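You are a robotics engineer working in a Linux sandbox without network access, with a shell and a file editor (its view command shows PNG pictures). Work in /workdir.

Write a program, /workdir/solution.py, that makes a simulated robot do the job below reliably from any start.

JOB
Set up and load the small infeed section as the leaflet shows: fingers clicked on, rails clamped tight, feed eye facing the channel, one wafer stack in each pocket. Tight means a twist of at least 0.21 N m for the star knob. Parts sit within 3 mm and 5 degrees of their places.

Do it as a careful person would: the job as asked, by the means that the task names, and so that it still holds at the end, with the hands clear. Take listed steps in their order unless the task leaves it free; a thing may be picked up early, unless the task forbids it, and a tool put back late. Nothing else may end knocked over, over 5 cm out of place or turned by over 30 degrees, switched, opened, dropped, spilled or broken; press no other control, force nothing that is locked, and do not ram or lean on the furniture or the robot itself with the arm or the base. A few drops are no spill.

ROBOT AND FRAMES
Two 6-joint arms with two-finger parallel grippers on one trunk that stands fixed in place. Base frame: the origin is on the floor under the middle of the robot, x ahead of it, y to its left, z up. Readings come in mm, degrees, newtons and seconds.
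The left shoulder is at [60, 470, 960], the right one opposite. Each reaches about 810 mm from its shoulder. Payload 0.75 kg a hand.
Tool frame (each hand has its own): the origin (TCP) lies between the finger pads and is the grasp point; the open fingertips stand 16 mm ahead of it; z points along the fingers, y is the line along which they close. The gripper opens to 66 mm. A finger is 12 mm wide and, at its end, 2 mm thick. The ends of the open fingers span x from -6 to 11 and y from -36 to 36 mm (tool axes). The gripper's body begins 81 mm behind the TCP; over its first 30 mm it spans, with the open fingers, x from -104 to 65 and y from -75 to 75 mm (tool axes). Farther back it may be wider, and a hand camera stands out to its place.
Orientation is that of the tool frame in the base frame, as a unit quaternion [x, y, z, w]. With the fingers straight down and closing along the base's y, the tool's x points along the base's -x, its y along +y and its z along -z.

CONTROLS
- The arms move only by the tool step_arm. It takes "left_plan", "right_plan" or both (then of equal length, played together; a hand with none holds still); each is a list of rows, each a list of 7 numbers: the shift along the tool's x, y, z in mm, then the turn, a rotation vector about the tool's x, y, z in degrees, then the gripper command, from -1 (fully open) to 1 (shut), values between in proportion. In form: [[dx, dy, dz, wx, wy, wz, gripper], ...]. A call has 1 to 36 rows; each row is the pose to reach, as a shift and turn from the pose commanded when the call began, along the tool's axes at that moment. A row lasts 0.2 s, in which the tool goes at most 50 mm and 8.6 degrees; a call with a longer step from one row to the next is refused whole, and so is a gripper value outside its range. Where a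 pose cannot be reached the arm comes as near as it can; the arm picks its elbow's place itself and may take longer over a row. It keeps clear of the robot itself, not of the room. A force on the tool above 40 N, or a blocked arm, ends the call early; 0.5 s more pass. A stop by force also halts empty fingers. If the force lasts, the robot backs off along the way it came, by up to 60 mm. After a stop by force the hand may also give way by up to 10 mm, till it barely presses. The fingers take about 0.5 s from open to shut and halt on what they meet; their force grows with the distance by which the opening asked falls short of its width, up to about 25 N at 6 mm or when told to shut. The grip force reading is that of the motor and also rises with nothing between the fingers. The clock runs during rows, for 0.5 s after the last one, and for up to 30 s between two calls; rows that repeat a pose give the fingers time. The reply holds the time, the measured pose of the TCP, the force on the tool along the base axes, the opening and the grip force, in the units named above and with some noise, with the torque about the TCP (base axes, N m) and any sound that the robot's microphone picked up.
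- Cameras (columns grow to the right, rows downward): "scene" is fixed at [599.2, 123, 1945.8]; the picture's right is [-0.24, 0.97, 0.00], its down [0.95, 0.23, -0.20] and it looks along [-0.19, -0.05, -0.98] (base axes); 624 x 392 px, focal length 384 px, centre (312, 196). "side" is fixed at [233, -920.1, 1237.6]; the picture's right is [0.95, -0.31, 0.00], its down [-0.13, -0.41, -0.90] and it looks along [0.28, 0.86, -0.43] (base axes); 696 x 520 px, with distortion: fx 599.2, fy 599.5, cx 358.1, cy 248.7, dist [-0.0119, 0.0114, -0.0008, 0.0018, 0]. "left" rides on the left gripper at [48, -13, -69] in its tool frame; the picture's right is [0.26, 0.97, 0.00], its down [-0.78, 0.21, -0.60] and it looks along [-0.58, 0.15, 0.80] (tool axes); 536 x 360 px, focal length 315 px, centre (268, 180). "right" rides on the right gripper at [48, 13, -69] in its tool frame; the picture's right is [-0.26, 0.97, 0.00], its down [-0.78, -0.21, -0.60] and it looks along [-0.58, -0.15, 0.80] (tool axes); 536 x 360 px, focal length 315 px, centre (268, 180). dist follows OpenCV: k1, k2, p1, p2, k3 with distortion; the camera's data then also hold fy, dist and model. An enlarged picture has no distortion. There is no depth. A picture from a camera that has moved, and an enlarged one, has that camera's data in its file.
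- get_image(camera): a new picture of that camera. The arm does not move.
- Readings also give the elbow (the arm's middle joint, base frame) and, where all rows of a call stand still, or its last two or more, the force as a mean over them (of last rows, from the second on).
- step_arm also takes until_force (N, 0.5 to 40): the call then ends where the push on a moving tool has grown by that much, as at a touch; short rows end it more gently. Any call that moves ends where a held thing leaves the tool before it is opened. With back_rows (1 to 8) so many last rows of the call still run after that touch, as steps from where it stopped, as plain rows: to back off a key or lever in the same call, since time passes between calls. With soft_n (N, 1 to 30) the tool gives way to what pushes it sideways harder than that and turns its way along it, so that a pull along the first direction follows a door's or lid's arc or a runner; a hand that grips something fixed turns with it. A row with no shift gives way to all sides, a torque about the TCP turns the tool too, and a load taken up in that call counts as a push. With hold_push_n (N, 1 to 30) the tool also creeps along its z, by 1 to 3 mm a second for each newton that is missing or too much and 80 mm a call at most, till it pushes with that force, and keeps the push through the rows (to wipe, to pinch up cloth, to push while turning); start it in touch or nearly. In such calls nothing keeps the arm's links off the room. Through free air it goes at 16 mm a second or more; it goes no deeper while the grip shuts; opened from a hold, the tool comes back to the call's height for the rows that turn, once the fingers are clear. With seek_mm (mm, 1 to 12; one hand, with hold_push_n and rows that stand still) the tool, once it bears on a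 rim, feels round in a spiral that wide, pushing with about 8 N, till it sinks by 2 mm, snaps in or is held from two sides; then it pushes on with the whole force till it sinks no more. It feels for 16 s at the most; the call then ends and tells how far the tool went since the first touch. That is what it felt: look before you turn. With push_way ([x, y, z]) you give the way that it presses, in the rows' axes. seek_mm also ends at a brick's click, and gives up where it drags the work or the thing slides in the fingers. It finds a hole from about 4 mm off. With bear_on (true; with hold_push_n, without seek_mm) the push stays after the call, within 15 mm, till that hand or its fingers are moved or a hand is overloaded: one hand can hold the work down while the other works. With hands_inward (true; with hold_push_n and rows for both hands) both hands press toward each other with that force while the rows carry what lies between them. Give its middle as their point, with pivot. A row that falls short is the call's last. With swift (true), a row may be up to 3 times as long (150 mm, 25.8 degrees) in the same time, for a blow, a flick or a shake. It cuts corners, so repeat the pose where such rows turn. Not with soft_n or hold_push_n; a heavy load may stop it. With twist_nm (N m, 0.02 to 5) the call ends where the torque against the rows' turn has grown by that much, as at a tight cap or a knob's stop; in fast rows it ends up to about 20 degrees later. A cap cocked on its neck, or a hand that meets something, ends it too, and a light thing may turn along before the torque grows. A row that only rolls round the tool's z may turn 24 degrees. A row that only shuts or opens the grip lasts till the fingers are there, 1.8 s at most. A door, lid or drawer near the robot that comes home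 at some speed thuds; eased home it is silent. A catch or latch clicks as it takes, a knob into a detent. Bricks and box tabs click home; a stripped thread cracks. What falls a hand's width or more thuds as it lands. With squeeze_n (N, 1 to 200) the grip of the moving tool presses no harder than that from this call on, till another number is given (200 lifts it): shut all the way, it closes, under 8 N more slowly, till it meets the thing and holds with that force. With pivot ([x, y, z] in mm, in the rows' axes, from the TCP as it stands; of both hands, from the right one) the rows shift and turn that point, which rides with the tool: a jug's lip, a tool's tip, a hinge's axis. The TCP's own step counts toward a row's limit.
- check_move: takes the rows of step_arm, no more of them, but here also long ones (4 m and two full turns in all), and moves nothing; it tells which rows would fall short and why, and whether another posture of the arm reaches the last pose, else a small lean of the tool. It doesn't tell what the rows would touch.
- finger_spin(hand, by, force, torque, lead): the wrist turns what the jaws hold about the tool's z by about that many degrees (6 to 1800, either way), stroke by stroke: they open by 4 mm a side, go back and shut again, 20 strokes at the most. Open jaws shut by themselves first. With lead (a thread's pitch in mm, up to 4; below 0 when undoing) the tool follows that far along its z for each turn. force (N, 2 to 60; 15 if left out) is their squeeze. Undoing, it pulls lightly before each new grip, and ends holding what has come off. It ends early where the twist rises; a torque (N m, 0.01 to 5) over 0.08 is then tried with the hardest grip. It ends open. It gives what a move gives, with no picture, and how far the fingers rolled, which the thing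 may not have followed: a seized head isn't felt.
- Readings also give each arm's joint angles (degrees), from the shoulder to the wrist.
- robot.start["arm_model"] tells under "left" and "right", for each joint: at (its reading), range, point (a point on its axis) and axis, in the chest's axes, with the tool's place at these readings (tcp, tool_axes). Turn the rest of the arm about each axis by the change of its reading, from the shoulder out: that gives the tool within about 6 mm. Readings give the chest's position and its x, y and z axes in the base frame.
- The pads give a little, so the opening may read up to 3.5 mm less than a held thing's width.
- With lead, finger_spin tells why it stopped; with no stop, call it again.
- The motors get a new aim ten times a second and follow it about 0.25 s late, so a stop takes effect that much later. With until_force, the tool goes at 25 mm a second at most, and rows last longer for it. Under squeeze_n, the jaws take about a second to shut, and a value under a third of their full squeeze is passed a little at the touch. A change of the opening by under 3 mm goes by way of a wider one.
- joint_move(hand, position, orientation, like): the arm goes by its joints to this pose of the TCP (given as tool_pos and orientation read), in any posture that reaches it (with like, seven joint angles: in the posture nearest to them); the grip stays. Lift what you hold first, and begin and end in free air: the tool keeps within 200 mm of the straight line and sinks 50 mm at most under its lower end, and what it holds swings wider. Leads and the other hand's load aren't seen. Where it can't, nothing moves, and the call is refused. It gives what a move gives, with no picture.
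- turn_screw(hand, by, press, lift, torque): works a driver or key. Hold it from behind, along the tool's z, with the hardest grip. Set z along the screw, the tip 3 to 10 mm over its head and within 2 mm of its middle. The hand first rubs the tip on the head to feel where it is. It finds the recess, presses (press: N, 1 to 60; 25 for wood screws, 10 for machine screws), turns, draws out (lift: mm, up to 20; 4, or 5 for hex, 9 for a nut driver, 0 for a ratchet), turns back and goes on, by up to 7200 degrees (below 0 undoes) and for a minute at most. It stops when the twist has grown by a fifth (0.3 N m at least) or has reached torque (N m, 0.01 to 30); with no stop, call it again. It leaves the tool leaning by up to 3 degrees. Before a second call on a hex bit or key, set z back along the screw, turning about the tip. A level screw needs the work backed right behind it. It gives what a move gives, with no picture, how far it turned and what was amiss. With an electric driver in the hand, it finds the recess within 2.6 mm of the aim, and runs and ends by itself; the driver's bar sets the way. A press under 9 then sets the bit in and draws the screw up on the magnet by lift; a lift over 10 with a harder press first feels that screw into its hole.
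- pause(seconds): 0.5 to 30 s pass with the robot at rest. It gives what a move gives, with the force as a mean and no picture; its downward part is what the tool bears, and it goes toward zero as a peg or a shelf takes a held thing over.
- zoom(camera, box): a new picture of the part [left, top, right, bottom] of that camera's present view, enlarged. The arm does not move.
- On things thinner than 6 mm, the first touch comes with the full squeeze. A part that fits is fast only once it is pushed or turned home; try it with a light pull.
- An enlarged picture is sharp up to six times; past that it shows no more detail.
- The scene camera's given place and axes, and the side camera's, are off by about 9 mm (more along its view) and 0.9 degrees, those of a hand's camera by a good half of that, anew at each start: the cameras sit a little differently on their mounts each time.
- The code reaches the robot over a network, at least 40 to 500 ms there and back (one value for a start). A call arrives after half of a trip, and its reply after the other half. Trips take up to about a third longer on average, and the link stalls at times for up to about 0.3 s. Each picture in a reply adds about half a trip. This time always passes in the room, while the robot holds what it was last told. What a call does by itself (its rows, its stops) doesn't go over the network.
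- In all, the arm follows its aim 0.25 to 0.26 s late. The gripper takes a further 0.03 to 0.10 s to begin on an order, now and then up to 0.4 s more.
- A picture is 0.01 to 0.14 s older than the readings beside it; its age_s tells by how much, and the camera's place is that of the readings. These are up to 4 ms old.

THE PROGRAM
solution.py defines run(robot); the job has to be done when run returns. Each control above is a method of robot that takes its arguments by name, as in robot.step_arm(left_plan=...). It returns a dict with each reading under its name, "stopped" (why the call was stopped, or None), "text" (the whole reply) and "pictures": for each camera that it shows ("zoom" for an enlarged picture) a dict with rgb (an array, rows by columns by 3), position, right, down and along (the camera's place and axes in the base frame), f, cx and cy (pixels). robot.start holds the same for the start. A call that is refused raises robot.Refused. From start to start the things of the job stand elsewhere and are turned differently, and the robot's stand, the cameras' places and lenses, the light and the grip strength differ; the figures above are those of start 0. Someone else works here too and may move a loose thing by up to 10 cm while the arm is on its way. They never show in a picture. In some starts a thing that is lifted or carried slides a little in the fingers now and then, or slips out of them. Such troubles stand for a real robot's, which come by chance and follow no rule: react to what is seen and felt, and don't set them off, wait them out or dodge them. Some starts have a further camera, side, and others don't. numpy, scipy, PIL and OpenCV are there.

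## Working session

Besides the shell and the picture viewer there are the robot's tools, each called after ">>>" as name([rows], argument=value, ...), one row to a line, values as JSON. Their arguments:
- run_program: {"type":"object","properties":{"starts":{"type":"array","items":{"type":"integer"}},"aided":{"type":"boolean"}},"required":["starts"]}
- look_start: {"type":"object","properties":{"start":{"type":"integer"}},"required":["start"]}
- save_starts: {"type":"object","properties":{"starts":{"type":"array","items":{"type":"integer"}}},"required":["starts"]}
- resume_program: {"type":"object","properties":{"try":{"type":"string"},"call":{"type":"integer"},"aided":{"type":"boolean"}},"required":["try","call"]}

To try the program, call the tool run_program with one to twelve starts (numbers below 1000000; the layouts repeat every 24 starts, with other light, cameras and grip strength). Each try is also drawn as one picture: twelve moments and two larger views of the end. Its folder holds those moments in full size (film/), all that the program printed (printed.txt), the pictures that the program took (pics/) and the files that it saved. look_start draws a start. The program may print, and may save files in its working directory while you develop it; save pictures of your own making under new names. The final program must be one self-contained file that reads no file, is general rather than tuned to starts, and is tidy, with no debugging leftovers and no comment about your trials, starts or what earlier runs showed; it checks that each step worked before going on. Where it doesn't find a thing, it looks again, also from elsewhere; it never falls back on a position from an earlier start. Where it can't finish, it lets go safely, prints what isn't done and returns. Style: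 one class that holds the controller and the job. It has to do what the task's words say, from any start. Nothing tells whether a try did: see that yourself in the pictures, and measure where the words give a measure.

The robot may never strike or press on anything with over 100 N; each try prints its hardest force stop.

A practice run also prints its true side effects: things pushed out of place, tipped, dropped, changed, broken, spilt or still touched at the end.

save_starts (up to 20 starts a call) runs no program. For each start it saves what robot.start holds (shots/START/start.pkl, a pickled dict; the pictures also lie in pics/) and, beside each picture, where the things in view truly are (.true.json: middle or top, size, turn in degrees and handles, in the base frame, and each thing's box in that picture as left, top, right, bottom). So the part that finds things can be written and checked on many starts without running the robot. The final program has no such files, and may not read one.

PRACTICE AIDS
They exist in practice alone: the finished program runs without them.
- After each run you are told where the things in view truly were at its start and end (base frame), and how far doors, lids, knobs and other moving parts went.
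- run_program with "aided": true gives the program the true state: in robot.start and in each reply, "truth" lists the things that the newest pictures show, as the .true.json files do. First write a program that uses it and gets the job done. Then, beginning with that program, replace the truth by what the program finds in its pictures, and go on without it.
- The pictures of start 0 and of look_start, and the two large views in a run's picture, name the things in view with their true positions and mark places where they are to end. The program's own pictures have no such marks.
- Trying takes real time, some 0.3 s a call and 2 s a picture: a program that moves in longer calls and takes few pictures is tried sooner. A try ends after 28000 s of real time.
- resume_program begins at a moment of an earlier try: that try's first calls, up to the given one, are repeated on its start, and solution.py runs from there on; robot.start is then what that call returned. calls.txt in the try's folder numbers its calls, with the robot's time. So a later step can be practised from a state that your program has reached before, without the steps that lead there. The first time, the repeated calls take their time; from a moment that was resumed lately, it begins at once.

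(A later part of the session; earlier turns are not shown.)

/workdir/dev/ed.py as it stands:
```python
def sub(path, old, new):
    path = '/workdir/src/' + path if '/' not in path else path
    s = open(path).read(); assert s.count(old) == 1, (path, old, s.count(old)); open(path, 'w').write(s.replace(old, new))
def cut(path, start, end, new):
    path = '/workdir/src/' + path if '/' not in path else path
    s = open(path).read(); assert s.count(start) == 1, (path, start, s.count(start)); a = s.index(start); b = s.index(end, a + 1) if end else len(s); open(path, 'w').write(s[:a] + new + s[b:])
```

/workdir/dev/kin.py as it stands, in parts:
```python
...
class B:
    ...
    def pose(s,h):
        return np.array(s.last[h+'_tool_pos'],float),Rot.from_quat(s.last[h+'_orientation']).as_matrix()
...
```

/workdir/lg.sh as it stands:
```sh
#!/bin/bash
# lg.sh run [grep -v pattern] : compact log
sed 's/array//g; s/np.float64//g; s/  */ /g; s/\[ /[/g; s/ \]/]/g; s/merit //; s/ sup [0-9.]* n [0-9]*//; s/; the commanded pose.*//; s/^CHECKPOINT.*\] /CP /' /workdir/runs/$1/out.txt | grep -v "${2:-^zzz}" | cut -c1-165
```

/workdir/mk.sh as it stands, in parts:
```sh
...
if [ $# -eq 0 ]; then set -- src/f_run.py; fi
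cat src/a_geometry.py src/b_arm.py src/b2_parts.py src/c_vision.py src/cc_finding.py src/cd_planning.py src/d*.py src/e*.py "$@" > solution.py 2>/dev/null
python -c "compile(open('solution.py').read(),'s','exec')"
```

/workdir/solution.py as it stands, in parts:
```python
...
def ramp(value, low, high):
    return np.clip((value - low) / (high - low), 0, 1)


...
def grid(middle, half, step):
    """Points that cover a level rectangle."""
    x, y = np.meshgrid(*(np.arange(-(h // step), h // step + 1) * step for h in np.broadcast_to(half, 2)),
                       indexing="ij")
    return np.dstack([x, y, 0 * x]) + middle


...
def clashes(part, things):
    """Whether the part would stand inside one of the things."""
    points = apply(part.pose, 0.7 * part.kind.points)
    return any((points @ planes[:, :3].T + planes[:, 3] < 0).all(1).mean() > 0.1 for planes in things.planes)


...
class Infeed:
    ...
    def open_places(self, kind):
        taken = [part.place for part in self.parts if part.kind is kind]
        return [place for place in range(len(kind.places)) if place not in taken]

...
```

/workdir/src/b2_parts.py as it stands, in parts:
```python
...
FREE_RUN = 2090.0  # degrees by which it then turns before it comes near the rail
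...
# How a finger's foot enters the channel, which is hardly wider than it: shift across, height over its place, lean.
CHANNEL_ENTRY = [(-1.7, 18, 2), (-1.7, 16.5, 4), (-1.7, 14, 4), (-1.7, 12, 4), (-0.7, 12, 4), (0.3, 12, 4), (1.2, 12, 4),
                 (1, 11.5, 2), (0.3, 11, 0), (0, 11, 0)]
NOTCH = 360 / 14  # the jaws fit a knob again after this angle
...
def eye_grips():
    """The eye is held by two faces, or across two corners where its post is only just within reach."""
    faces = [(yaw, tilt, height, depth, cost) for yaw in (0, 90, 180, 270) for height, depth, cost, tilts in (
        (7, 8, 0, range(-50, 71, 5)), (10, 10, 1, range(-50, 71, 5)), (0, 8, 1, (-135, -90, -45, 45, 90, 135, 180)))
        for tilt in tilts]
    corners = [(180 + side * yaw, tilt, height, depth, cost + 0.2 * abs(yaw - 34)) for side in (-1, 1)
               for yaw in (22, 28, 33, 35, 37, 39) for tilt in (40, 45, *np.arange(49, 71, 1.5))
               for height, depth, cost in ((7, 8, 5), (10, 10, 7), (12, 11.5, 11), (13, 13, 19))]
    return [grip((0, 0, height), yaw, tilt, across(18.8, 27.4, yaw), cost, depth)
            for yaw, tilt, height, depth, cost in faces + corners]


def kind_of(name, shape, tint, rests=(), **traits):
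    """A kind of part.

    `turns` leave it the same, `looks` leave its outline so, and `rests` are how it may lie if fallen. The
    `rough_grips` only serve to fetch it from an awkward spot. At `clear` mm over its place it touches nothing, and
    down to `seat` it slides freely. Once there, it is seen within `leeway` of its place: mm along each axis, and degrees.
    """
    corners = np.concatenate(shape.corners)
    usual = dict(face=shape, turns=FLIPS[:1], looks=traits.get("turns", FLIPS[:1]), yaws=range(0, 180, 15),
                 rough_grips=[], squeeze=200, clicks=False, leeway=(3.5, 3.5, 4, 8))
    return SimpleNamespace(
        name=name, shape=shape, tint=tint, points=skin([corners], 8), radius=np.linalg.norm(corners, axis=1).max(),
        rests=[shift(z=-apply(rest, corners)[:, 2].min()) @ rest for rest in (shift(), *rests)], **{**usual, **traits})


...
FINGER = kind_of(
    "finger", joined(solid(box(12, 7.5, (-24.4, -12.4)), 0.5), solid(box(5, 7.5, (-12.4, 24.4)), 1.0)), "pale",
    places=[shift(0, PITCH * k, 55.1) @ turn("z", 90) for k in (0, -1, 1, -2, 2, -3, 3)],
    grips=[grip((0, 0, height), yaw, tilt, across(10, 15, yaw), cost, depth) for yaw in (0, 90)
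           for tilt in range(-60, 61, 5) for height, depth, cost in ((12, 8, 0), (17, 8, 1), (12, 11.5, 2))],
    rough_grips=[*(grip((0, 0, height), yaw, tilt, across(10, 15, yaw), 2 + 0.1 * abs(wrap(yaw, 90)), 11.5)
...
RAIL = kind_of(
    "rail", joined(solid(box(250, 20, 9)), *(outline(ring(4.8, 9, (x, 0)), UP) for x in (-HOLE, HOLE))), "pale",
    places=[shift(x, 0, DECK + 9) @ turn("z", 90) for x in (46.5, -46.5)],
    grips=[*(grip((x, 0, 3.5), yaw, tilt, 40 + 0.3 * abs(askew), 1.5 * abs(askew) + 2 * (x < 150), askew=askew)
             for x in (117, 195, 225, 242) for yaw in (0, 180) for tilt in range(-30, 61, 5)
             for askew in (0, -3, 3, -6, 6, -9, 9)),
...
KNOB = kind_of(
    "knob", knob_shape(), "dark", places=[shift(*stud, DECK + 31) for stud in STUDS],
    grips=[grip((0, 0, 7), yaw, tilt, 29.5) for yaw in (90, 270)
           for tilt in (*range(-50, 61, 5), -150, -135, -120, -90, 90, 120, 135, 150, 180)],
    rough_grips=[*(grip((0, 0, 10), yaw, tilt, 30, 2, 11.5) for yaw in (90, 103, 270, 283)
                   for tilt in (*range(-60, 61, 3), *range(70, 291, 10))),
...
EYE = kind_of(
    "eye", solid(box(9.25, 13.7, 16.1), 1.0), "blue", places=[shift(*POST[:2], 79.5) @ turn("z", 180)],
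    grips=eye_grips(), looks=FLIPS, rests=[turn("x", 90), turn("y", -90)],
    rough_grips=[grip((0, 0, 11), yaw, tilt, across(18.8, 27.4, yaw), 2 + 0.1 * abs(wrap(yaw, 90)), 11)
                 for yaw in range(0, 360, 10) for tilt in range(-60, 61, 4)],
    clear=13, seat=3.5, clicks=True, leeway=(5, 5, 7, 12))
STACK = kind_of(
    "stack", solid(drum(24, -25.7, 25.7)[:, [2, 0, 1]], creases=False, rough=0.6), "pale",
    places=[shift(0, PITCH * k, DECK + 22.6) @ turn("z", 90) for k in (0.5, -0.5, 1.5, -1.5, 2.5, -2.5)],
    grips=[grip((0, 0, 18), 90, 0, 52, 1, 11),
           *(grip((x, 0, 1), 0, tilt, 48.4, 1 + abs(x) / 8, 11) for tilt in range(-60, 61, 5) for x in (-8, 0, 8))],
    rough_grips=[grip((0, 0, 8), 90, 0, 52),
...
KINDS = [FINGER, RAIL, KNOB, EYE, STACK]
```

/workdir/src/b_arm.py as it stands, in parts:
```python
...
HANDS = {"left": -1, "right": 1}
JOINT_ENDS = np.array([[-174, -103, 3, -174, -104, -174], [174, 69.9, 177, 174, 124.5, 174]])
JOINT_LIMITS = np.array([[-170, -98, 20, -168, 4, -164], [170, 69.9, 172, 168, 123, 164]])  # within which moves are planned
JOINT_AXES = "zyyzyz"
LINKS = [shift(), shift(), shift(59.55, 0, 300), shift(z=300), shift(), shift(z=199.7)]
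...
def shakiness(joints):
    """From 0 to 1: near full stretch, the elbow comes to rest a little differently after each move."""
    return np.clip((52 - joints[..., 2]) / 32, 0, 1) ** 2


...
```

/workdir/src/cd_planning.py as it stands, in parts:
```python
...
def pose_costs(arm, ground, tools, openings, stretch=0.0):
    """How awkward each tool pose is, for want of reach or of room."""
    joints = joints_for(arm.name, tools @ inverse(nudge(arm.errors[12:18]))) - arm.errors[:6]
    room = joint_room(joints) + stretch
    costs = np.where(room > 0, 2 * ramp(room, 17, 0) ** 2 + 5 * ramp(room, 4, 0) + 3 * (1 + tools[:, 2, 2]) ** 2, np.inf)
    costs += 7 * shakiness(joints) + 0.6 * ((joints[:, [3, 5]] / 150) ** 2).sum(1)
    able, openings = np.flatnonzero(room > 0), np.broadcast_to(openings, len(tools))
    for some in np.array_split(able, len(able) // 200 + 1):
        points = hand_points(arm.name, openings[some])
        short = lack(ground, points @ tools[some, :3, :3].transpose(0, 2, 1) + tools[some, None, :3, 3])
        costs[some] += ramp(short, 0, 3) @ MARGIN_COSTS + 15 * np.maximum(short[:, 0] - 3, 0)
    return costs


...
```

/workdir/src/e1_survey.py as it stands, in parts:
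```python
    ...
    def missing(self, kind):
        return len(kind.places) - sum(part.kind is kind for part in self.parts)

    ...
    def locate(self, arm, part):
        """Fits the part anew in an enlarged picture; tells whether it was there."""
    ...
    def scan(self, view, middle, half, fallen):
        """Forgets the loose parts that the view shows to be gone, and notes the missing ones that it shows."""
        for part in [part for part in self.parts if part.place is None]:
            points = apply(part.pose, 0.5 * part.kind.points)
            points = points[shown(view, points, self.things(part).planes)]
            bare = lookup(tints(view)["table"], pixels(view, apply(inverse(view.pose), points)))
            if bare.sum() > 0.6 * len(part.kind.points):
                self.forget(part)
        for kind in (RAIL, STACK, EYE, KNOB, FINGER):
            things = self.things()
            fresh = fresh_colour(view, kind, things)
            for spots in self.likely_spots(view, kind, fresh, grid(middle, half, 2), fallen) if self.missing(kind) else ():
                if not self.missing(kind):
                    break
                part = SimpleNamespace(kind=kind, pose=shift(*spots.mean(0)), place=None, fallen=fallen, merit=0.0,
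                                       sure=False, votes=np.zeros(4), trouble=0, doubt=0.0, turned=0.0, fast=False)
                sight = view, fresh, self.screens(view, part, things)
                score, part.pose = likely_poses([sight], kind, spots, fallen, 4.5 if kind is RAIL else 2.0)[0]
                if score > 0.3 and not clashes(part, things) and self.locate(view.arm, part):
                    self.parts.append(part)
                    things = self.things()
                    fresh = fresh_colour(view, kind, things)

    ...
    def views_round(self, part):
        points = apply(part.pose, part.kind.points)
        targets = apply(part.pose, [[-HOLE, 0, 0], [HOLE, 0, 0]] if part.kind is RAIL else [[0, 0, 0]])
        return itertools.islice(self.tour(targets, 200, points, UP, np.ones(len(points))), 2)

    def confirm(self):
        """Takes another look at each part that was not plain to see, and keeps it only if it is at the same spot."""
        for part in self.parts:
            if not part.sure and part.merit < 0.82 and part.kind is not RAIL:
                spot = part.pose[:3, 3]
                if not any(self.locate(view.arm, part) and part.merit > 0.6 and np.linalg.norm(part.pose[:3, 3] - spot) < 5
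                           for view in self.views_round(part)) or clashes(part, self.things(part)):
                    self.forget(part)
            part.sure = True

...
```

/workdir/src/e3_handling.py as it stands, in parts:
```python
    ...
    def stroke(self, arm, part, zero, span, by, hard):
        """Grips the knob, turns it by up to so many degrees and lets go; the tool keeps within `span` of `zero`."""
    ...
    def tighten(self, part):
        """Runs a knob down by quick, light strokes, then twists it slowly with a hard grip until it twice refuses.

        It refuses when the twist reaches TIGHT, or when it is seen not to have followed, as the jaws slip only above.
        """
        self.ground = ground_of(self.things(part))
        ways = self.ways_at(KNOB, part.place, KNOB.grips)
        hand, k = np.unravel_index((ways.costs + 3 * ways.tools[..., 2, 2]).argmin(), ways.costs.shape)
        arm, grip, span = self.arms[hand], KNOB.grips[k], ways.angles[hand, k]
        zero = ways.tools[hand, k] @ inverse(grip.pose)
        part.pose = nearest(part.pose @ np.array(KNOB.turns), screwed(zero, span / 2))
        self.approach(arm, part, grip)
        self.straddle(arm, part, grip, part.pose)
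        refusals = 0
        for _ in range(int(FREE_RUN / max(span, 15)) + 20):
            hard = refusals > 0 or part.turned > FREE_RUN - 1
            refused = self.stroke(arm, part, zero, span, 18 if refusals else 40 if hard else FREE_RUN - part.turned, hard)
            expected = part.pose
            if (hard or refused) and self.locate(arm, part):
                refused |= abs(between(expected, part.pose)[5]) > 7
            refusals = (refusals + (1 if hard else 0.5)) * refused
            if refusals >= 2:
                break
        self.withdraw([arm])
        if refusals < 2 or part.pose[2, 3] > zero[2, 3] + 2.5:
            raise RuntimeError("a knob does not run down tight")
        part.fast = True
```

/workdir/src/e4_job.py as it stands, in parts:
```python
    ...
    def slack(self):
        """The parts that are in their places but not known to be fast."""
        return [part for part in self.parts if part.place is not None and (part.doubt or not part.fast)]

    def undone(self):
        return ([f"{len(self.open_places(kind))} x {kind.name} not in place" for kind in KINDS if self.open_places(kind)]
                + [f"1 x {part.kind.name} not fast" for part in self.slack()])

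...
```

```bash
cd /workdir && cat > tmp/e.py <<'E'
exec(open('/workdir/dev/ed.py').read())
sub('b2_parts.py', """CHANNEL_ENTRY = [(-1.7, 18, 2), (-1.7, 16.5, 4), (-1.7, 14, 4), (-1.7, 12, 4), (-0.7, 12, 4), (0.3, 12, 4), (1.2, 12, 4),
                 (1, 11.5, 2),""", """CHANNEL_ENTRY = [(-1.7, 18, 2), (-1.7, 16.5, 4), (-1.7, 14, 4), (-1.7, 12, 4), (-0.7, 12, 4), (0.3, 12, 4),
                 (1.2, 12, 4), (1, 11.5, 2),""")
cut('b2_parts.py', "    `turns` leave it the same", '    """\n    corners =', """    `turns` leave it the same, `looks` leave its outline so, and `rests` are how it may lie if fallen. The
    `rough_grips` only serve to fetch it from an awkward spot. At `clear` mm over its place it touches nothing, and
    down to `seat` it slides freely. Once there, it is seen within `leeway` of its place (mm along each axis, and
    degrees of turn).
""")
sub('b_arm.py', """JOINT_ENDS = np.array([[-174, -103, 3, -174, -104, -174], [174, 69.9, 177, 174, 124.5, 174]])
JOINT_LIMITS = np.array([[-170, -98, 20, -168, 4, -164], [170, 69.9, 172, 168, 123, 164]])  # within which moves are planned
""", """# Commands stay within the joints' ends, and moves are planned within the narrower limits.
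JOINT_ENDS = np.array([[-174, -103, 3, -174, -104, -174], [174, 69.9, 177, 174, 124.5, 174]])
JOINT_LIMITS = np.array([[-170, -98, 20, -168, 4, -164], [170, 69.9, 172, 168, 123, 164]])
""")
sub('cd_planning.py', """    costs = np.where(room > 0, 2 * ramp(room, 17, 0) ** 2 + 5 * ramp(room, 4, 0) + 3 * (1 + tools[:, 2, 2]) ** 2, np.inf)
    costs += 7 * shakiness(joints) +""", """    costs = np.where(room > 0, 2 * ramp(room, 17, 0) ** 2 + 5 * ramp(room, 4, 0), np.inf)
    costs += 3 * (1 + tools[:, 2, 2]) ** 2 + 7 * shakiness(joints) +""")
sub('e1_survey.py', """        for kind in (RAIL, STACK, EYE, KNOB, FINGER):
            things = self.things()""", """        for kind in filter(self.missing, (RAIL, STACK, EYE, KNOB, FINGER)):
            things = self.things()""")
sub('e1_survey.py', "grid(middle, half, 2), fallen) if self.missing(kind) else ():", "grid(middle, half, 2), fallen):")
sub('e1_survey.py', """                if not any(self.locate(view.arm, part) and part.merit > 0.6 and np.linalg.norm(part.pose[:3, 3] - spot) < 5
                           for view in self.views_round(part)) or clashes(part, self.things(part)):
""", """                seen = any(self.locate(view.arm, part) and part.merit > 0.6
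                           and np.linalg.norm(part.pose[:3, 3] - spot) < 5 for view in self.views_round(part))
                if not seen or clashes(part, self.things(part)):
""")
sub('e3_handling.py', """            refused = self.stroke(arm, part, zero, span, 18 if refusals else 40 if hard else FREE_RUN - part.turned, hard)
""", """            by = 18 if refusals else 40 if hard else FREE_RUN - part.turned
            refused = self.stroke(arm, part, zero, span, by, hard)
""")
sub('e4_job.py', """        return ([f"{len(self.open_places(kind))} x {kind.name} not in place" for kind in KINDS if self.open_places(kind)]
                + [f"1 x {part.kind.name} not fast" for part in self.slack()])""",
"""        kinds = filter(self.open_places, KINDS)
        return ([f"{len(self.open_places(kind))} x {kind.name} not in place" for kind in kinds]
                + [f"1 x {part.kind.name} not fast" for part in self.slack()])""")
E
python tmp/e.py; awk 'length>120{print FILENAME": "FNR": "length}' src/*.py; ./mk.sh dev/debug.py dev/log.py dev/full.py; python -c "import ast;ast.parse(open('/workdir/solution.py').read())"; df -h /workdir | tail -1; du -sh runs
```

```text
src/b2_parts.py: 141: 125
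/dev/vda        252G   52G   30G  64% /
51G	runs
```

>>> run_program(starts=[48,29,53,96,26,27,28,33], aided=true)

```text
start 48: the program ran to its end; ended at 2834 s after 1272 calls; force stops 0; side effects: none; picture: runs/042_start48/film.png
truly, at the start (base frame, mm): short guide rail middle [377.0, -34.0, 749.0], turned -94.0 degrees; short guide rail middle [459.0, 10.0, 749.0], turned -90.0 degrees; small wafer stack middle [578.0, -315.0, 764.0], turned -43.0 degrees; small wafer stack middle [478.0, -369.0, 764.0], turned 111.0 degrees; small wafer stack middle [448.0, -478.0, 764.0], turned -47.0 degrees; small wafer stack middle [405.0, -347.0, 764.0], turned -89.0 degrees; small wafer stack middle [774.0, -312.0, 764.0], turned -152.0 degrees; small wafer stack middle [673.0, -373.0, 764.0], turned -14.0 degrees; pusher finger middle [655.0, 353.0, 764.0], turned -80.0 degrees; pusher finger middle [517.0, 495.0, 764.0], turned 12.0 degrees; pusher finger middle [747.0, 413.0, 764.0], turned 25.0 degrees; pusher finger middle [694.0, 295.0, 764.0], turned 61.0 degrees; pusher finger middle [378.0, 474.0, 764.0], turned -145.0 degrees; pusher finger middle [387.0, 337.0, 764.0], turned 129.0 degrees; pusher finger middle [520.0, 16.0, 764.0], turned 68.0 degrees; star knob middle [373.0, 389.0, 753.0], turned 138.0 degrees
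truly, at the end (base frame, mm): short guide rail middle [559.0, 30.0, 795.0], turned -90.0 degrees; short guide rail middle [651.0, 30.0, 795.0], turned -90.0 degrees; small wafer stack middle [605.0, -9.0, 809.0], turned 90.0 degrees; small wafer stack middle [605.0, 68.0, 808.0], turned -90.0 degrees; small wafer stack middle [605.0, -88.0, 809.0], turned -90.0 degrees; small wafer stack middle [605.0, -166.0, 809.0], turned -90.0 degrees; small wafer stack middle [605.0, 224.0, 808.0], turned -90.0 degrees; small wafer stack middle [605.0, 148.0, 808.0], turned 90.0 degrees; pusher finger middle [605.0, 108.0, 795.0], turned -90.0 degrees; pusher finger middle [605.0, 30.0, 795.0], turned -89.0 degrees; pusher finger middle [605.0, 186.0, 795.0], turned -90.0 degrees; pusher finger middle [605.0, 264.0, 795.0], turned 90.0 degrees; pusher finger middle [605.0, -126.0, 795.0], turned -90.0 degrees; pusher finger middle [605.0, -48.0, 795.0], turned -91.0 degrees; pusher finger middle [605.0, -204.0, 795.0], turned -90.0 degrees; star knob middle [652.0, -126.0, 817.0], turned 36.0 degrees

start 29: the program ran to its end; ended at 2584 s after 1248 calls; force stops 0; side effects: none; picture: runs/042_start29/film.png
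truly, at the start (base frame, mm): short guide rail middle [384.0, 113.0, 749.0], turned -94.0 degrees; short guide rail middle [459.0, 26.0, 749.0], turned -90.0 degrees; small wafer stack middle [642.0, -403.0, 764.0], turned -106.0 degrees; small wafer stack middle [434.0, -325.0, 764.0], turned 44.0 degrees; small wafer stack middle [567.0, -387.0, 764.0], turned 101.0 degrees; small wafer stack middle [449.0, -433.0, 764.0], turned -36.0 degrees; small wafer stack middle [661.0, -283.0, 764.0], turned 5.0 degrees; small wafer stack middle [525.0, -306.0, 764.0], turned 22.0 degrees; pusher finger middle [463.0, 351.0, 764.0], turned -135.0 degrees; pusher finger middle [588.0, 348.0, 764.0], turned -114.0 degrees; pusher finger middle [522.0, 311.0, 764.0], turned 49.0 degrees; pusher finger middle [419.0, 410.0, 764.0], turned 26.0 degrees; pusher finger middle [495.0, 401.0, 764.0], turned 97.0 degrees; pusher finger middle [745.0, 331.0, 764.0], turned 59.0 degrees; pusher finger middle [517.0, 165.0, 764.0], turned 135.0 degrees; star knob middle [639.0, 397.0, 753.0], turned -117.0 degrees
truly, at the end (base frame, mm): short guide rail middle [652.0, 30.0, 795.0], turned -90.0 degrees; short guide rail middle [558.0, 30.0, 795.0], turned -90.0 degrees; small wafer stack middle [605.0, -87.0, 808.0], turned -90.0 degrees; small wafer stack middle [605.0, -8.0, 809.0], turned 90.0 degrees; small wafer stack middle [605.0, 70.0, 809.0], turned 90.0 degrees; small wafer stack middle [605.0, -165.0, 808.0], turned -90.0 degrees; small wafer stack middle [605.0, 225.0, 809.0], turned 90.0 degrees; small wafer stack middle [605.0, 146.0, 808.0], turned 90.0 degrees; pusher finger middle [605.0, -48.0, 795.0], turned 90.0 degrees; pusher finger middle [605.0,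 -126.0, 795.0], turned 90.0 degrees; pusher finger middle [605.0, 186.0, 795.0], turned 90.0 degrees; pusher finger middle [605.0, 30.0, 795.0], turned 90.0 degrees; pusher finger middle [605.0, 108.0, 795.0], turned -90.0 degrees; pusher finger middle [605.0, -204.0, 795.0], turned -90.0 degrees; pusher finger middle [605.0, 264.0, 795.0], turned 90.0 degrees; star knob middle [651.0, 186.0, 817.0], turned -144.0 degrees

start 53: the program ran to its end; ended at 2940 s after 1356 calls; force stops 0; side effects: none; picture: runs/042_start53/film.png
truly, at the start (base frame, mm): short guide rail middle [384.0, 113.0, 749.0], turned -94.0 degrees; short guide rail middle [459.0, 26.0, 749.0], turned -90.0 degrees; small wafer stack middle [642.0, -403.0, 764.0], turned -106.0 degrees; small wafer stack middle [434.0, -325.0, 764.0], turned 44.0 degrees; small wafer stack middle [567.0, -387.0, 764.0], turned 101.0 degrees; small wafer stack middle [449.0, -433.0, 764.0], turned -36.0 degrees; small wafer stack middle [661.0, -283.0, 764.0], turned 5.0 degrees; small wafer stack middle [525.0, -306.0, 764.0], turned 22.0 degrees; pusher finger middle [463.0, 351.0, 764.0], turned -135.0 degrees; pusher finger middle [588.0, 348.0, 764.0], turned -114.0 degrees; pusher finger middle [522.0, 311.0, 764.0], turned 49.0 degrees; pusher finger middle [419.0, 410.0, 764.0], turned 26.0 degrees; pusher finger middle [495.0, 401.0, 764.0], turned 97.0 degrees; pusher finger middle [745.0, 331.0, 764.0], turned 59.0 degrees; pusher finger middle [517.0, 165.0, 764.0], turned 135.0 degrees; star knob middle [639.0, 397.0, 753.0], turned -117.0 degrees
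truly, at the end (base frame, mm): short guide rail middle [652.0, 30.0, 795.0], turned -90.0 degrees; short guide rail middle [558.0, 30.0, 795.0], turned -90.0 degrees; small wafer stack middle [605.0, -87.0, 808.0], turned -90.0 degrees; small wafer stack middle [605.0, -7.0, 809.0], turned 90.0 degrees; small wafer stack middle [605.0, 70.0, 808.0], turned -90.0 degrees; small wafer stack middle [605.0, -165.0, 808.0], turned -90.0 degrees; small wafer stack middle [605.0, 226.0, 808.0], turned 90.0 degrees; small wafer stack middle [604.0, 147.0, 809.0], turned 91.0 degrees; pusher finger middle [605.0, -48.0, 795.0], turned 90.0 degrees; pusher finger middle [605.0, -126.0, 795.0], turned 91.0 degrees; pusher finger middle [605.0, 186.0, 795.0], turned 90.0 degrees; pusher finger middle [605.0, 30.0, 795.0], turned 90.0 degrees; pusher finger middle [605.0, 108.0, 795.0], turned -90.0 degrees; pusher finger middle [605.0, -204.0, 795.0], turned -90.0 degrees; pusher finger middle [605.0, 264.0, 795.0], turned 89.0 degrees; star knob middle [652.0, 185.0, 817.0], turned -70.0 degrees

start 96: the program ran to its end; ended at 8691 s after 3879 calls; force stops 5, the hardest at 52 N; side effects: small stack broken; picture: runs/042_start96/film.png
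truly, at the start (base frame, mm): short guide rail middle [377.0, -34.0, 749.0], turned -94.0 degrees; short guide rail middle [459.0, 10.0, 749.0], turned -90.0 degrees; small wafer stack middle [578.0, -315.0, 764.0], turned -43.0 degrees; small wafer stack middle [478.0, -369.0, 764.0], turned 111.0 degrees; small wafer stack middle [448.0, -478.0, 764.0], turned -47.0 degrees; small wafer stack middle [405.0, -347.0, 764.0], turned -89.0 degrees; small wafer stack middle [774.0, -312.0, 764.0], turned -152.0 degrees; small wafer stack middle [673.0, -373.0, 764.0], turned -14.0 degrees; pusher finger middle [655.0, 353.0, 764.0], turned -80.0 degrees; pusher finger middle [517.0, 496.0, 764.0], turned 12.0 degrees; pusher finger middle [746.0, 414.0, 764.0], turned 25.0 degrees; pusher finger middle [694.0, 295.0, 764.0], turned 61.0 degrees; pusher finger middle [378.0, 474.0, 764.0], turned -145.0 degrees; pusher finger middle [387.0, 337.0, 764.0], turned 129.0 degrees; pusher finger middle [520.0, 16.0, 764.0], turned 68.0 degrees; star knob middle [373.0, 389.0, 753.0], turned 138.0 degrees
truly, at the end (base frame, mm): short guide rail middle [559.0, 29.0, 795.0], turned -90.0 degrees; short guide rail middle [652.0, 29.0, 795.0], turned -90.0 degrees; small wafer stack middle [578.0, -315.0, 764.0], turned -43.0 degrees; small wafer stack middle [456.0, -398.0, 764.0], turned 106.0 degrees; small wafer stack middle [448.0, -478.0, 764.0], turned -47.0 degrees; small wafer stack middle [380.0, -348.0, 755.0], turned -79.0 degrees; small wafer stack middle [774.0, -312.0, 764.0], turned -152.0 degrees; small wafer stack middle [673.0, -373.0, 764.0], turned -14.0 degrees; pusher finger middle [605.0, 108.0, 795.0], turned -90.0 degrees; pusher finger middle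 [605.0, 30.0, 795.0], turned -90.0 degrees; pusher finger middle [605.0, 186.0, 795.0], turned -90.0 degrees; pusher finger middle [605.0, 264.0, 795.0], turned -90.0 degrees; pusher finger middle [605.0, -126.0, 795.0], turned -89.0 degrees; pusher finger middle [605.0, -48.0, 795.0], turned -90.0 degrees; pusher finger middle [605.0, -204.0, 795.0], turned -90.0 degrees; star knob middle [652.0, -126.0, 817.0], turned -30.0 degrees

start 26: the program ran to its end; ended at 2467 s after 1021 calls; force stops 0; side effects: none; picture: runs/042_start26/film.png
truly, at the start (base frame, mm): short guide rail middle [336.0, -1.0, 749.0], turned -90.0 degrees; short guide rail middle [423.0, -38.0, 749.0], turned -92.0 degrees; small wafer stack middle [565.0, -372.0, 764.0], turned -90.0 degrees; small wafer stack middle [611.0, -519.0, 764.0], turned -176.0 degrees; small wafer stack middle [698.0, -343.0, 764.0], turned -91.0 degrees; small wafer stack middle [312.0, -407.0, 764.0], turned -8.0 degrees; small wafer stack middle [490.0, -386.0, 764.0], turned -69.0 degrees; small wafer stack middle [442.0, -514.0, 764.0], turned 99.0 degrees; pusher finger middle [472.0, 491.0, 764.0], turned 123.0 degrees; pusher finger middle [484.0, 411.0, 764.0], turned 65.0 degrees; pusher finger middle [392.0, 376.0, 764.0], turned 81.0 degrees; pusher finger middle [586.0, 373.0, 764.0], turned -126.0 degrees; pusher finger middle [313.0, 335.0, 764.0], turned 8.0 degrees; pusher finger middle [586.0, 309.0, 764.0], turned 8.0 degrees; pusher finger middle [556.0, 522.0, 764.0], turned -145.0 degrees; star knob middle [340.0, 381.0, 753.0], turned 88.0 degrees
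truly, at the end (base frame, mm): short guide rail middle [601.0, -19.0, 795.0], turned -90.0 degrees; short guide rail middle [508.0, -20.0, 795.0], turned -90.0 degrees; small wafer stack middle [555.0, -60.0, 808.0], turned -90.0 degrees; small wafer stack middle [555.0, 97.0, 809.0], turned 89.0 degrees; small wafer stack middle [555.0, -215.0, 808.0], turned -90.0 degrees; small wafer stack middle [555.0, 175.0, 808.0], turned -90.0 degrees; small wafer stack middle [555.0, 19.0, 809.0], turned -90.0 degrees; small wafer stack middle [556.0, -137.0, 809.0], turned -91.0 degrees; pusher finger middle [555.0, 214.0, 795.0], turned 90.0 degrees; pusher finger middle [555.0, 136.0, 795.0], turned 90.0 degrees; pusher finger middle [555.0, -20.0, 795.0], turned -89.0 degrees; pusher finger middle [555.0, 58.0, 795.0], turned -90.0 degrees; pusher finger middle [555.0, -254.0, 795.0], turned -90.0 degrees; pusher finger middle [555.0, -98.0, 795.0], turned -90.0 degrees; pusher finger middle [555.0, -176.0, 795.0], turned 90.0 degrees; star knob middle [508.0, -176.0, 817.0], turned 157.0 degrees

start 27: the program ran to its end; ended at 2733 s after 1125 calls; force stops 0; side effects: none; picture: runs/042_start27/film.png
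truly, at the start (base frame, mm): short guide rail middle [317.0, 49.0, 749.0], turned -90.0 degrees; short guide rail middle [413.0, 50.0, 749.0], turned -94.0 degrees; small wafer stack middle [356.0, -340.0, 764.0], turned -173.0 degrees; small wafer stack middle [453.0, -430.0, 764.0], turned -91.0 degrees; small wafer stack middle [361.0, -504.0, 764.0], turned -100.0 degrees; small wafer stack middle [541.0, -314.0, 764.0], turned 143.0 degrees; small wafer stack middle [653.0, -342.0, 764.0], turned -22.0 degrees; small wafer stack middle [464.0, -310.0, 764.0], turned -93.0 degrees; pusher finger middle [397.0, 407.0, 764.0], turned -9.0 degrees; pusher finger middle [635.0, 300.0, 764.0], turned 12.0 degrees; pusher finger middle [491.0, 469.0, 764.0], turned 126.0 degrees; pusher finger middle [495.0, 347.0, 764.0], turned 29.0 degrees; pusher finger middle [398.0, 333.0, 764.0], turned -104.0 degrees; pusher finger middle [450.0, 586.0, 764.0], turned -51.0 degrees; pusher finger middle [469.0, 386.0, 764.0], turned -12.0 degrees; star knob middle [390.0, 522.0, 753.0], turned 141.0 degrees
truly, at the end (base frame, mm): short guide rail middle [602.0, 30.0, 795.0], turned -90.0 degrees; short guide rail middle [509.0, 30.0, 795.0], turned -90.0 degrees; small wafer stack middle [555.0, 147.0, 808.0], turned -90.0 degrees; small wafer stack middle [555.0, -9.0, 809.0], turned -90.0 degrees; small wafer stack middle [555.0, 69.0, 808.0], turned 90.0 degrees; small wafer stack middle [555.0, -164.0, 808.0], turned 90.0 degrees; small wafer stack middle [555.0, 226.0, 808.0], turned 90.0 degrees; small wafer stack middle [555.0, -88.0, 809.0], turned 90.0 degrees; pusher finger middle [555.0, -48.0, 795.0], turned -89.0 degrees; pusher finger middle [555.0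, 264.0, 795.0], turned 90.0 degrees; pusher finger middle [555.0, 108.0, 795.0], turned 90.0 degrees; pusher finger middle [555.0, -126.0, 795.0], turned 90.0 degrees; pusher finger middle [555.0, 186.0, 795.0], turned -90.0 degrees; pusher finger middle [555.0, 30.0, 795.0], turned 90.0 degrees; pusher finger middle [555.0, -204.0, 795.0], turned -90.0 degrees; star knob middle [508.0, 186.0, 817.0], turned -139.0 degrees

start 28: the program ran to its end; ended at 2629 s after 1191 calls; force stops 0; side effects: none; picture: runs/042_start28/film.png
truly, at the start (base frame, mm): short guide rail middle [330.0, -11.0, 749.0], turned -94.0 degrees; short guide rail middle [409.0, -24.0, 749.0], turned -90.0 degrees; small wafer stack middle [507.0, -370.0, 764.0], turned -79.0 degrees; small wafer stack middle [379.0, -492.0, 764.0], turned -91.0 degrees; small wafer stack middle [408.0, -324.0, 764.0], turned -165.0 degrees; small wafer stack middle [692.0, -346.0, 764.0], turned 53.0 degrees; small wafer stack middle [504.0, -483.0, 764.0], turned -62.0 degrees; small wafer stack middle [613.0, -464.0, 764.0], turned -17.0 degrees; pusher finger middle [373.0, 285.0, 764.0], turned 80.0 degrees; pusher finger middle [490.0, 433.0, 764.0], turned 26.0 degrees; pusher finger middle [509.0, 301.0, 764.0], turned -129.0 degrees; pusher finger middle [569.0, 471.0, 764.0], turned -85.0 degrees; pusher finger middle [430.0, 496.0, 764.0], turned -77.0 degrees; pusher finger middle [550.0, 272.0, 764.0], turned 81.0 degrees; pusher finger middle [682.0, 94.0, 764.0], turned -169.0 degrees; star knob middle [675.0, 327.0, 753.0], turned -75.0 degrees
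truly, at the end (base frame, mm): short guide rail middle [509.0, -21.0, 795.0], turned -90.0 degrees; short guide rail middle [601.0, -20.0, 795.0], turned -90.0 degrees; small wafer stack middle [555.0, -59.0, 809.0], turned -90.0 degrees; small wafer stack middle [555.0, 20.0, 808.0], turned -90.0 degrees; small wafer stack middle [555.0, 97.0, 809.0], turned 90.0 degrees; small wafer stack middle [555.0, -215.0, 808.0], turned 90.0 degrees; small wafer stack middle [555.0, -137.0, 808.0], turned 90.0 degrees; small wafer stack middle [555.0, 176.0, 809.0], turned 89.0 degrees; pusher finger middle [555.0, 58.0, 795.0], turned -89.0 degrees; pusher finger middle [555.0, -176.0, 795.0], turned -90.0 degrees; pusher finger middle [555.0, 136.0, 795.0], turned -90.0 degrees; pusher finger middle [555.0, -98.0, 795.0], turned -91.0 degrees; pusher finger middle [555.0, -20.0, 795.0], turned 91.0 degrees; pusher finger middle [555.0, -254.0, 795.0], turned 90.0 degrees; pusher finger middle [555.0, 214.0, 795.0], turned 91.0 degrees; star knob middle [602.0, 135.0, 817.0], turned -65.0 degrees

start 33: the program ran to its end; ended at 2572 s after 1226 calls; force stops 0; side effects: none; picture: runs/042_start33/film.png
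truly, at the start (base frame, mm): short guide rail middle [344.0, -28.0, 749.0], turned -91.0 degrees; short guide rail middle [410.0, -113.0, 749.0], turned -89.0 degrees; small wafer stack middle [316.0, -332.0, 764.0], turned -179.0 degrees; small wafer stack middle [373.0, -449.0, 764.0], turned -166.0 degrees; small wafer stack middle [672.0, -443.0, 764.0], turned -103.0 degrees; small wafer stack middle [555.0, -418.0, 764.0], turned -142.0 degrees; small wafer stack middle [724.0, -254.0, 764.0], turned 164.0 degrees; small wafer stack middle [646.0, -359.0, 764.0], turned -76.0 degrees; pusher finger middle [414.0, 513.0, 764.0], turned 100.0 degrees; pusher finger middle [414.0, 324.0, 764.0], turned 86.0 degrees; pusher finger middle [366.0, 492.0, 764.0], turned 94.0 degrees; pusher finger middle [669.0, 330.0, 764.0], turned 115.0 degrees; pusher finger middle [340.0, 289.0, 764.0], turned -40.0 degrees; pusher finger middle [399.0, 406.0, 764.0], turned -166.0 degrees; pusher finger middle [637.0, 128.0, 765.0], turned -90.0 degrees; star knob middle [702.0, 443.0, 753.0], turned -116.0 degrees
truly, at the end (base frame, mm): short guide rail middle [601.0, -20.0, 795.0], turned -90.0 degrees; short guide rail middle [509.0, -21.0, 795.0], turned -90.0 degrees; small wafer stack middle [555.0, 18.0, 808.0], turned 90.0 degrees; small wafer stack middle [555.0, 96.0, 808.0], turned -90.0 degrees; small wafer stack middle [555.0, -215.0, 808.0], turned -90.0 degrees; small wafer stack middle [555.0, -59.0, 809.0], turned -90.0 degrees; small wafer stack middle [555.0, 173.0, 808.0], turned -90.0 degrees; small wafer stack middle [555.0, -137.0, 809.0], turned -90.0 degrees; pusher finger middle [555.0, -254.0, 795.0], turned -89.0 degrees; pusher finger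 middle [555.0, -98.0, 795.0], turned -90.0 degrees; pusher finger middle [555.0, 136.0, 795.0], turned 90.0 degrees; pusher finger middle [555.0, 58.0, 795.0], turned 89.0 degrees; pusher finger middle [555.0, -20.0, 795.0], turned -89.0 degrees; pusher finger middle [555.0, -176.0, 795.0], turned 90.0 degrees; pusher finger middle [555.0, 214.0, 795.0], turned 90.0 degrees; star knob middle [601.0, 135.0, 817.0], turned -111.0 degrees
```

```bash
cd /workdir; df -h /workdir | tail -1; du -sh runs/042_start48/* | sort -h | tail -4; for n in 48 29 53 26 27 28 33; do echo "== $n"; ./lg.sh 042_start$n | grep "PRINT\|pop'\|thud\|crack\|Trace"; tail -1 runs/042_start$n/out.txt; done; echo == 96;  ./lg.sh 042_start96 | grep -n "PRINT\|pop'\|thud\|crack\|Trace\|force" | head -40
```

```text
/dev/vda        252G   66G   16G  81% /
38M	runs/042_start48/cp_925.pkl
38M	runs/042_start48/cp_99.pkl
48M	runs/042_start48/pics
82M	runs/042_start48/stream.pkl
== 48
 ! [117 275] ['heard: pop']
 ! [346 836] ['heard: pop']
#### PRINT Trying again: the knob is no longer where it was
01:05:57 []
== 29
 ! [329 737] ['heard: pop']
01:04:20 []
== 53
#### PRINT Trying again: the stack is no longer where it was
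01:06:50 []
== 26
#### PRINT Trying again: the stack slipped out of the right hand
01:02:19 []
== 27
#### PRINT Trying again: the rail slipped out of the right hand
#### PRINT Trying again: a grip on the knob failed
#### PRINT Trying again: the knob is no longer where it was
#### PRINT Trying again: the right hand did not get round the stack
01:05:15 []
== 28
#### PRINT Trying again: the knob is no longer where it was
01:04:13 []
== 33
#### PRINT Trying again: the left hand's grip has to be planned anew
01:04:25 []
== 96
141:#### PRINT Trying again: the rail slipped out of the right hand
148:#### PRINT Trying again: the rail is no longer where it was
598:#### PRINT Trying again: the two hands see the rail in different places
604:#### PRINT Trying again: the two hands see the rail in different places
880:#### PRINT Trying again: the stack was hard to see
885:#### PRINT Trying again: the right hand did not get round the stack
892:#### PRINT Trying again: the stack was hard to see
934:#### PRINT Trying again: the two hands see the rail in different places
941:#### PRINT Trying again: the stack was hard to see
947:#### PRINT Trying again: the stack was hard to see
978:#### PRINT Trying again: the two hands see the rail in different places
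990: ! [2475 5303] ['stopped in row 5 (right hand): the force on the tool passed its limit at 40 N (the readings are from after the stop)
991: ! [2477 5306] ['stopped in row 3 (right hand): the force on the tool passed its limit at 50 N (the readings are from after the stop)
992: ! [2479 5308] ['stopped in row 3 (right hand): the force on the tool passed its limit at 48 N (the readings are from after the stop)
993: ! [2481 5310] ['stopped in row 3 (right hand): the force on the tool passed its limit at 52 N (the readings are from after the stop)
994: ! [2483 5313] ['stopped in row 3 (right hand): the force on the tool passed its limit at 52 N (the readings are from after the stop)
996:#### PRINT Trying again: the right hand did not get round the rail
1003:#### PRINT Trying again: the two hands see the rail in different places
1240:#### PRINT Trying again: the eye is not true in its place
1265:#### PRINT Trying again: not all parts are to be found
1285:#### PRINT Trying again: not all parts are to be found
1314:#### PRINT Trying again: not all parts are to be found
1334:#### PRINT Trying again: not all parts are to be found
1356:#### PRINT Trying again: not all parts are to be found
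1387:#### PRINT Trying again: not all parts are to be found
1409:#### PRINT Trying again: not all parts are to be found
1430:#### PRINT Trying again: not all parts are to be found
1464:#### PRINT Trying again: not all parts are to be found
1489:#### PRINT Trying again: not all parts are to be found
1512:#### PRINT Trying again: not all parts are to be found
```

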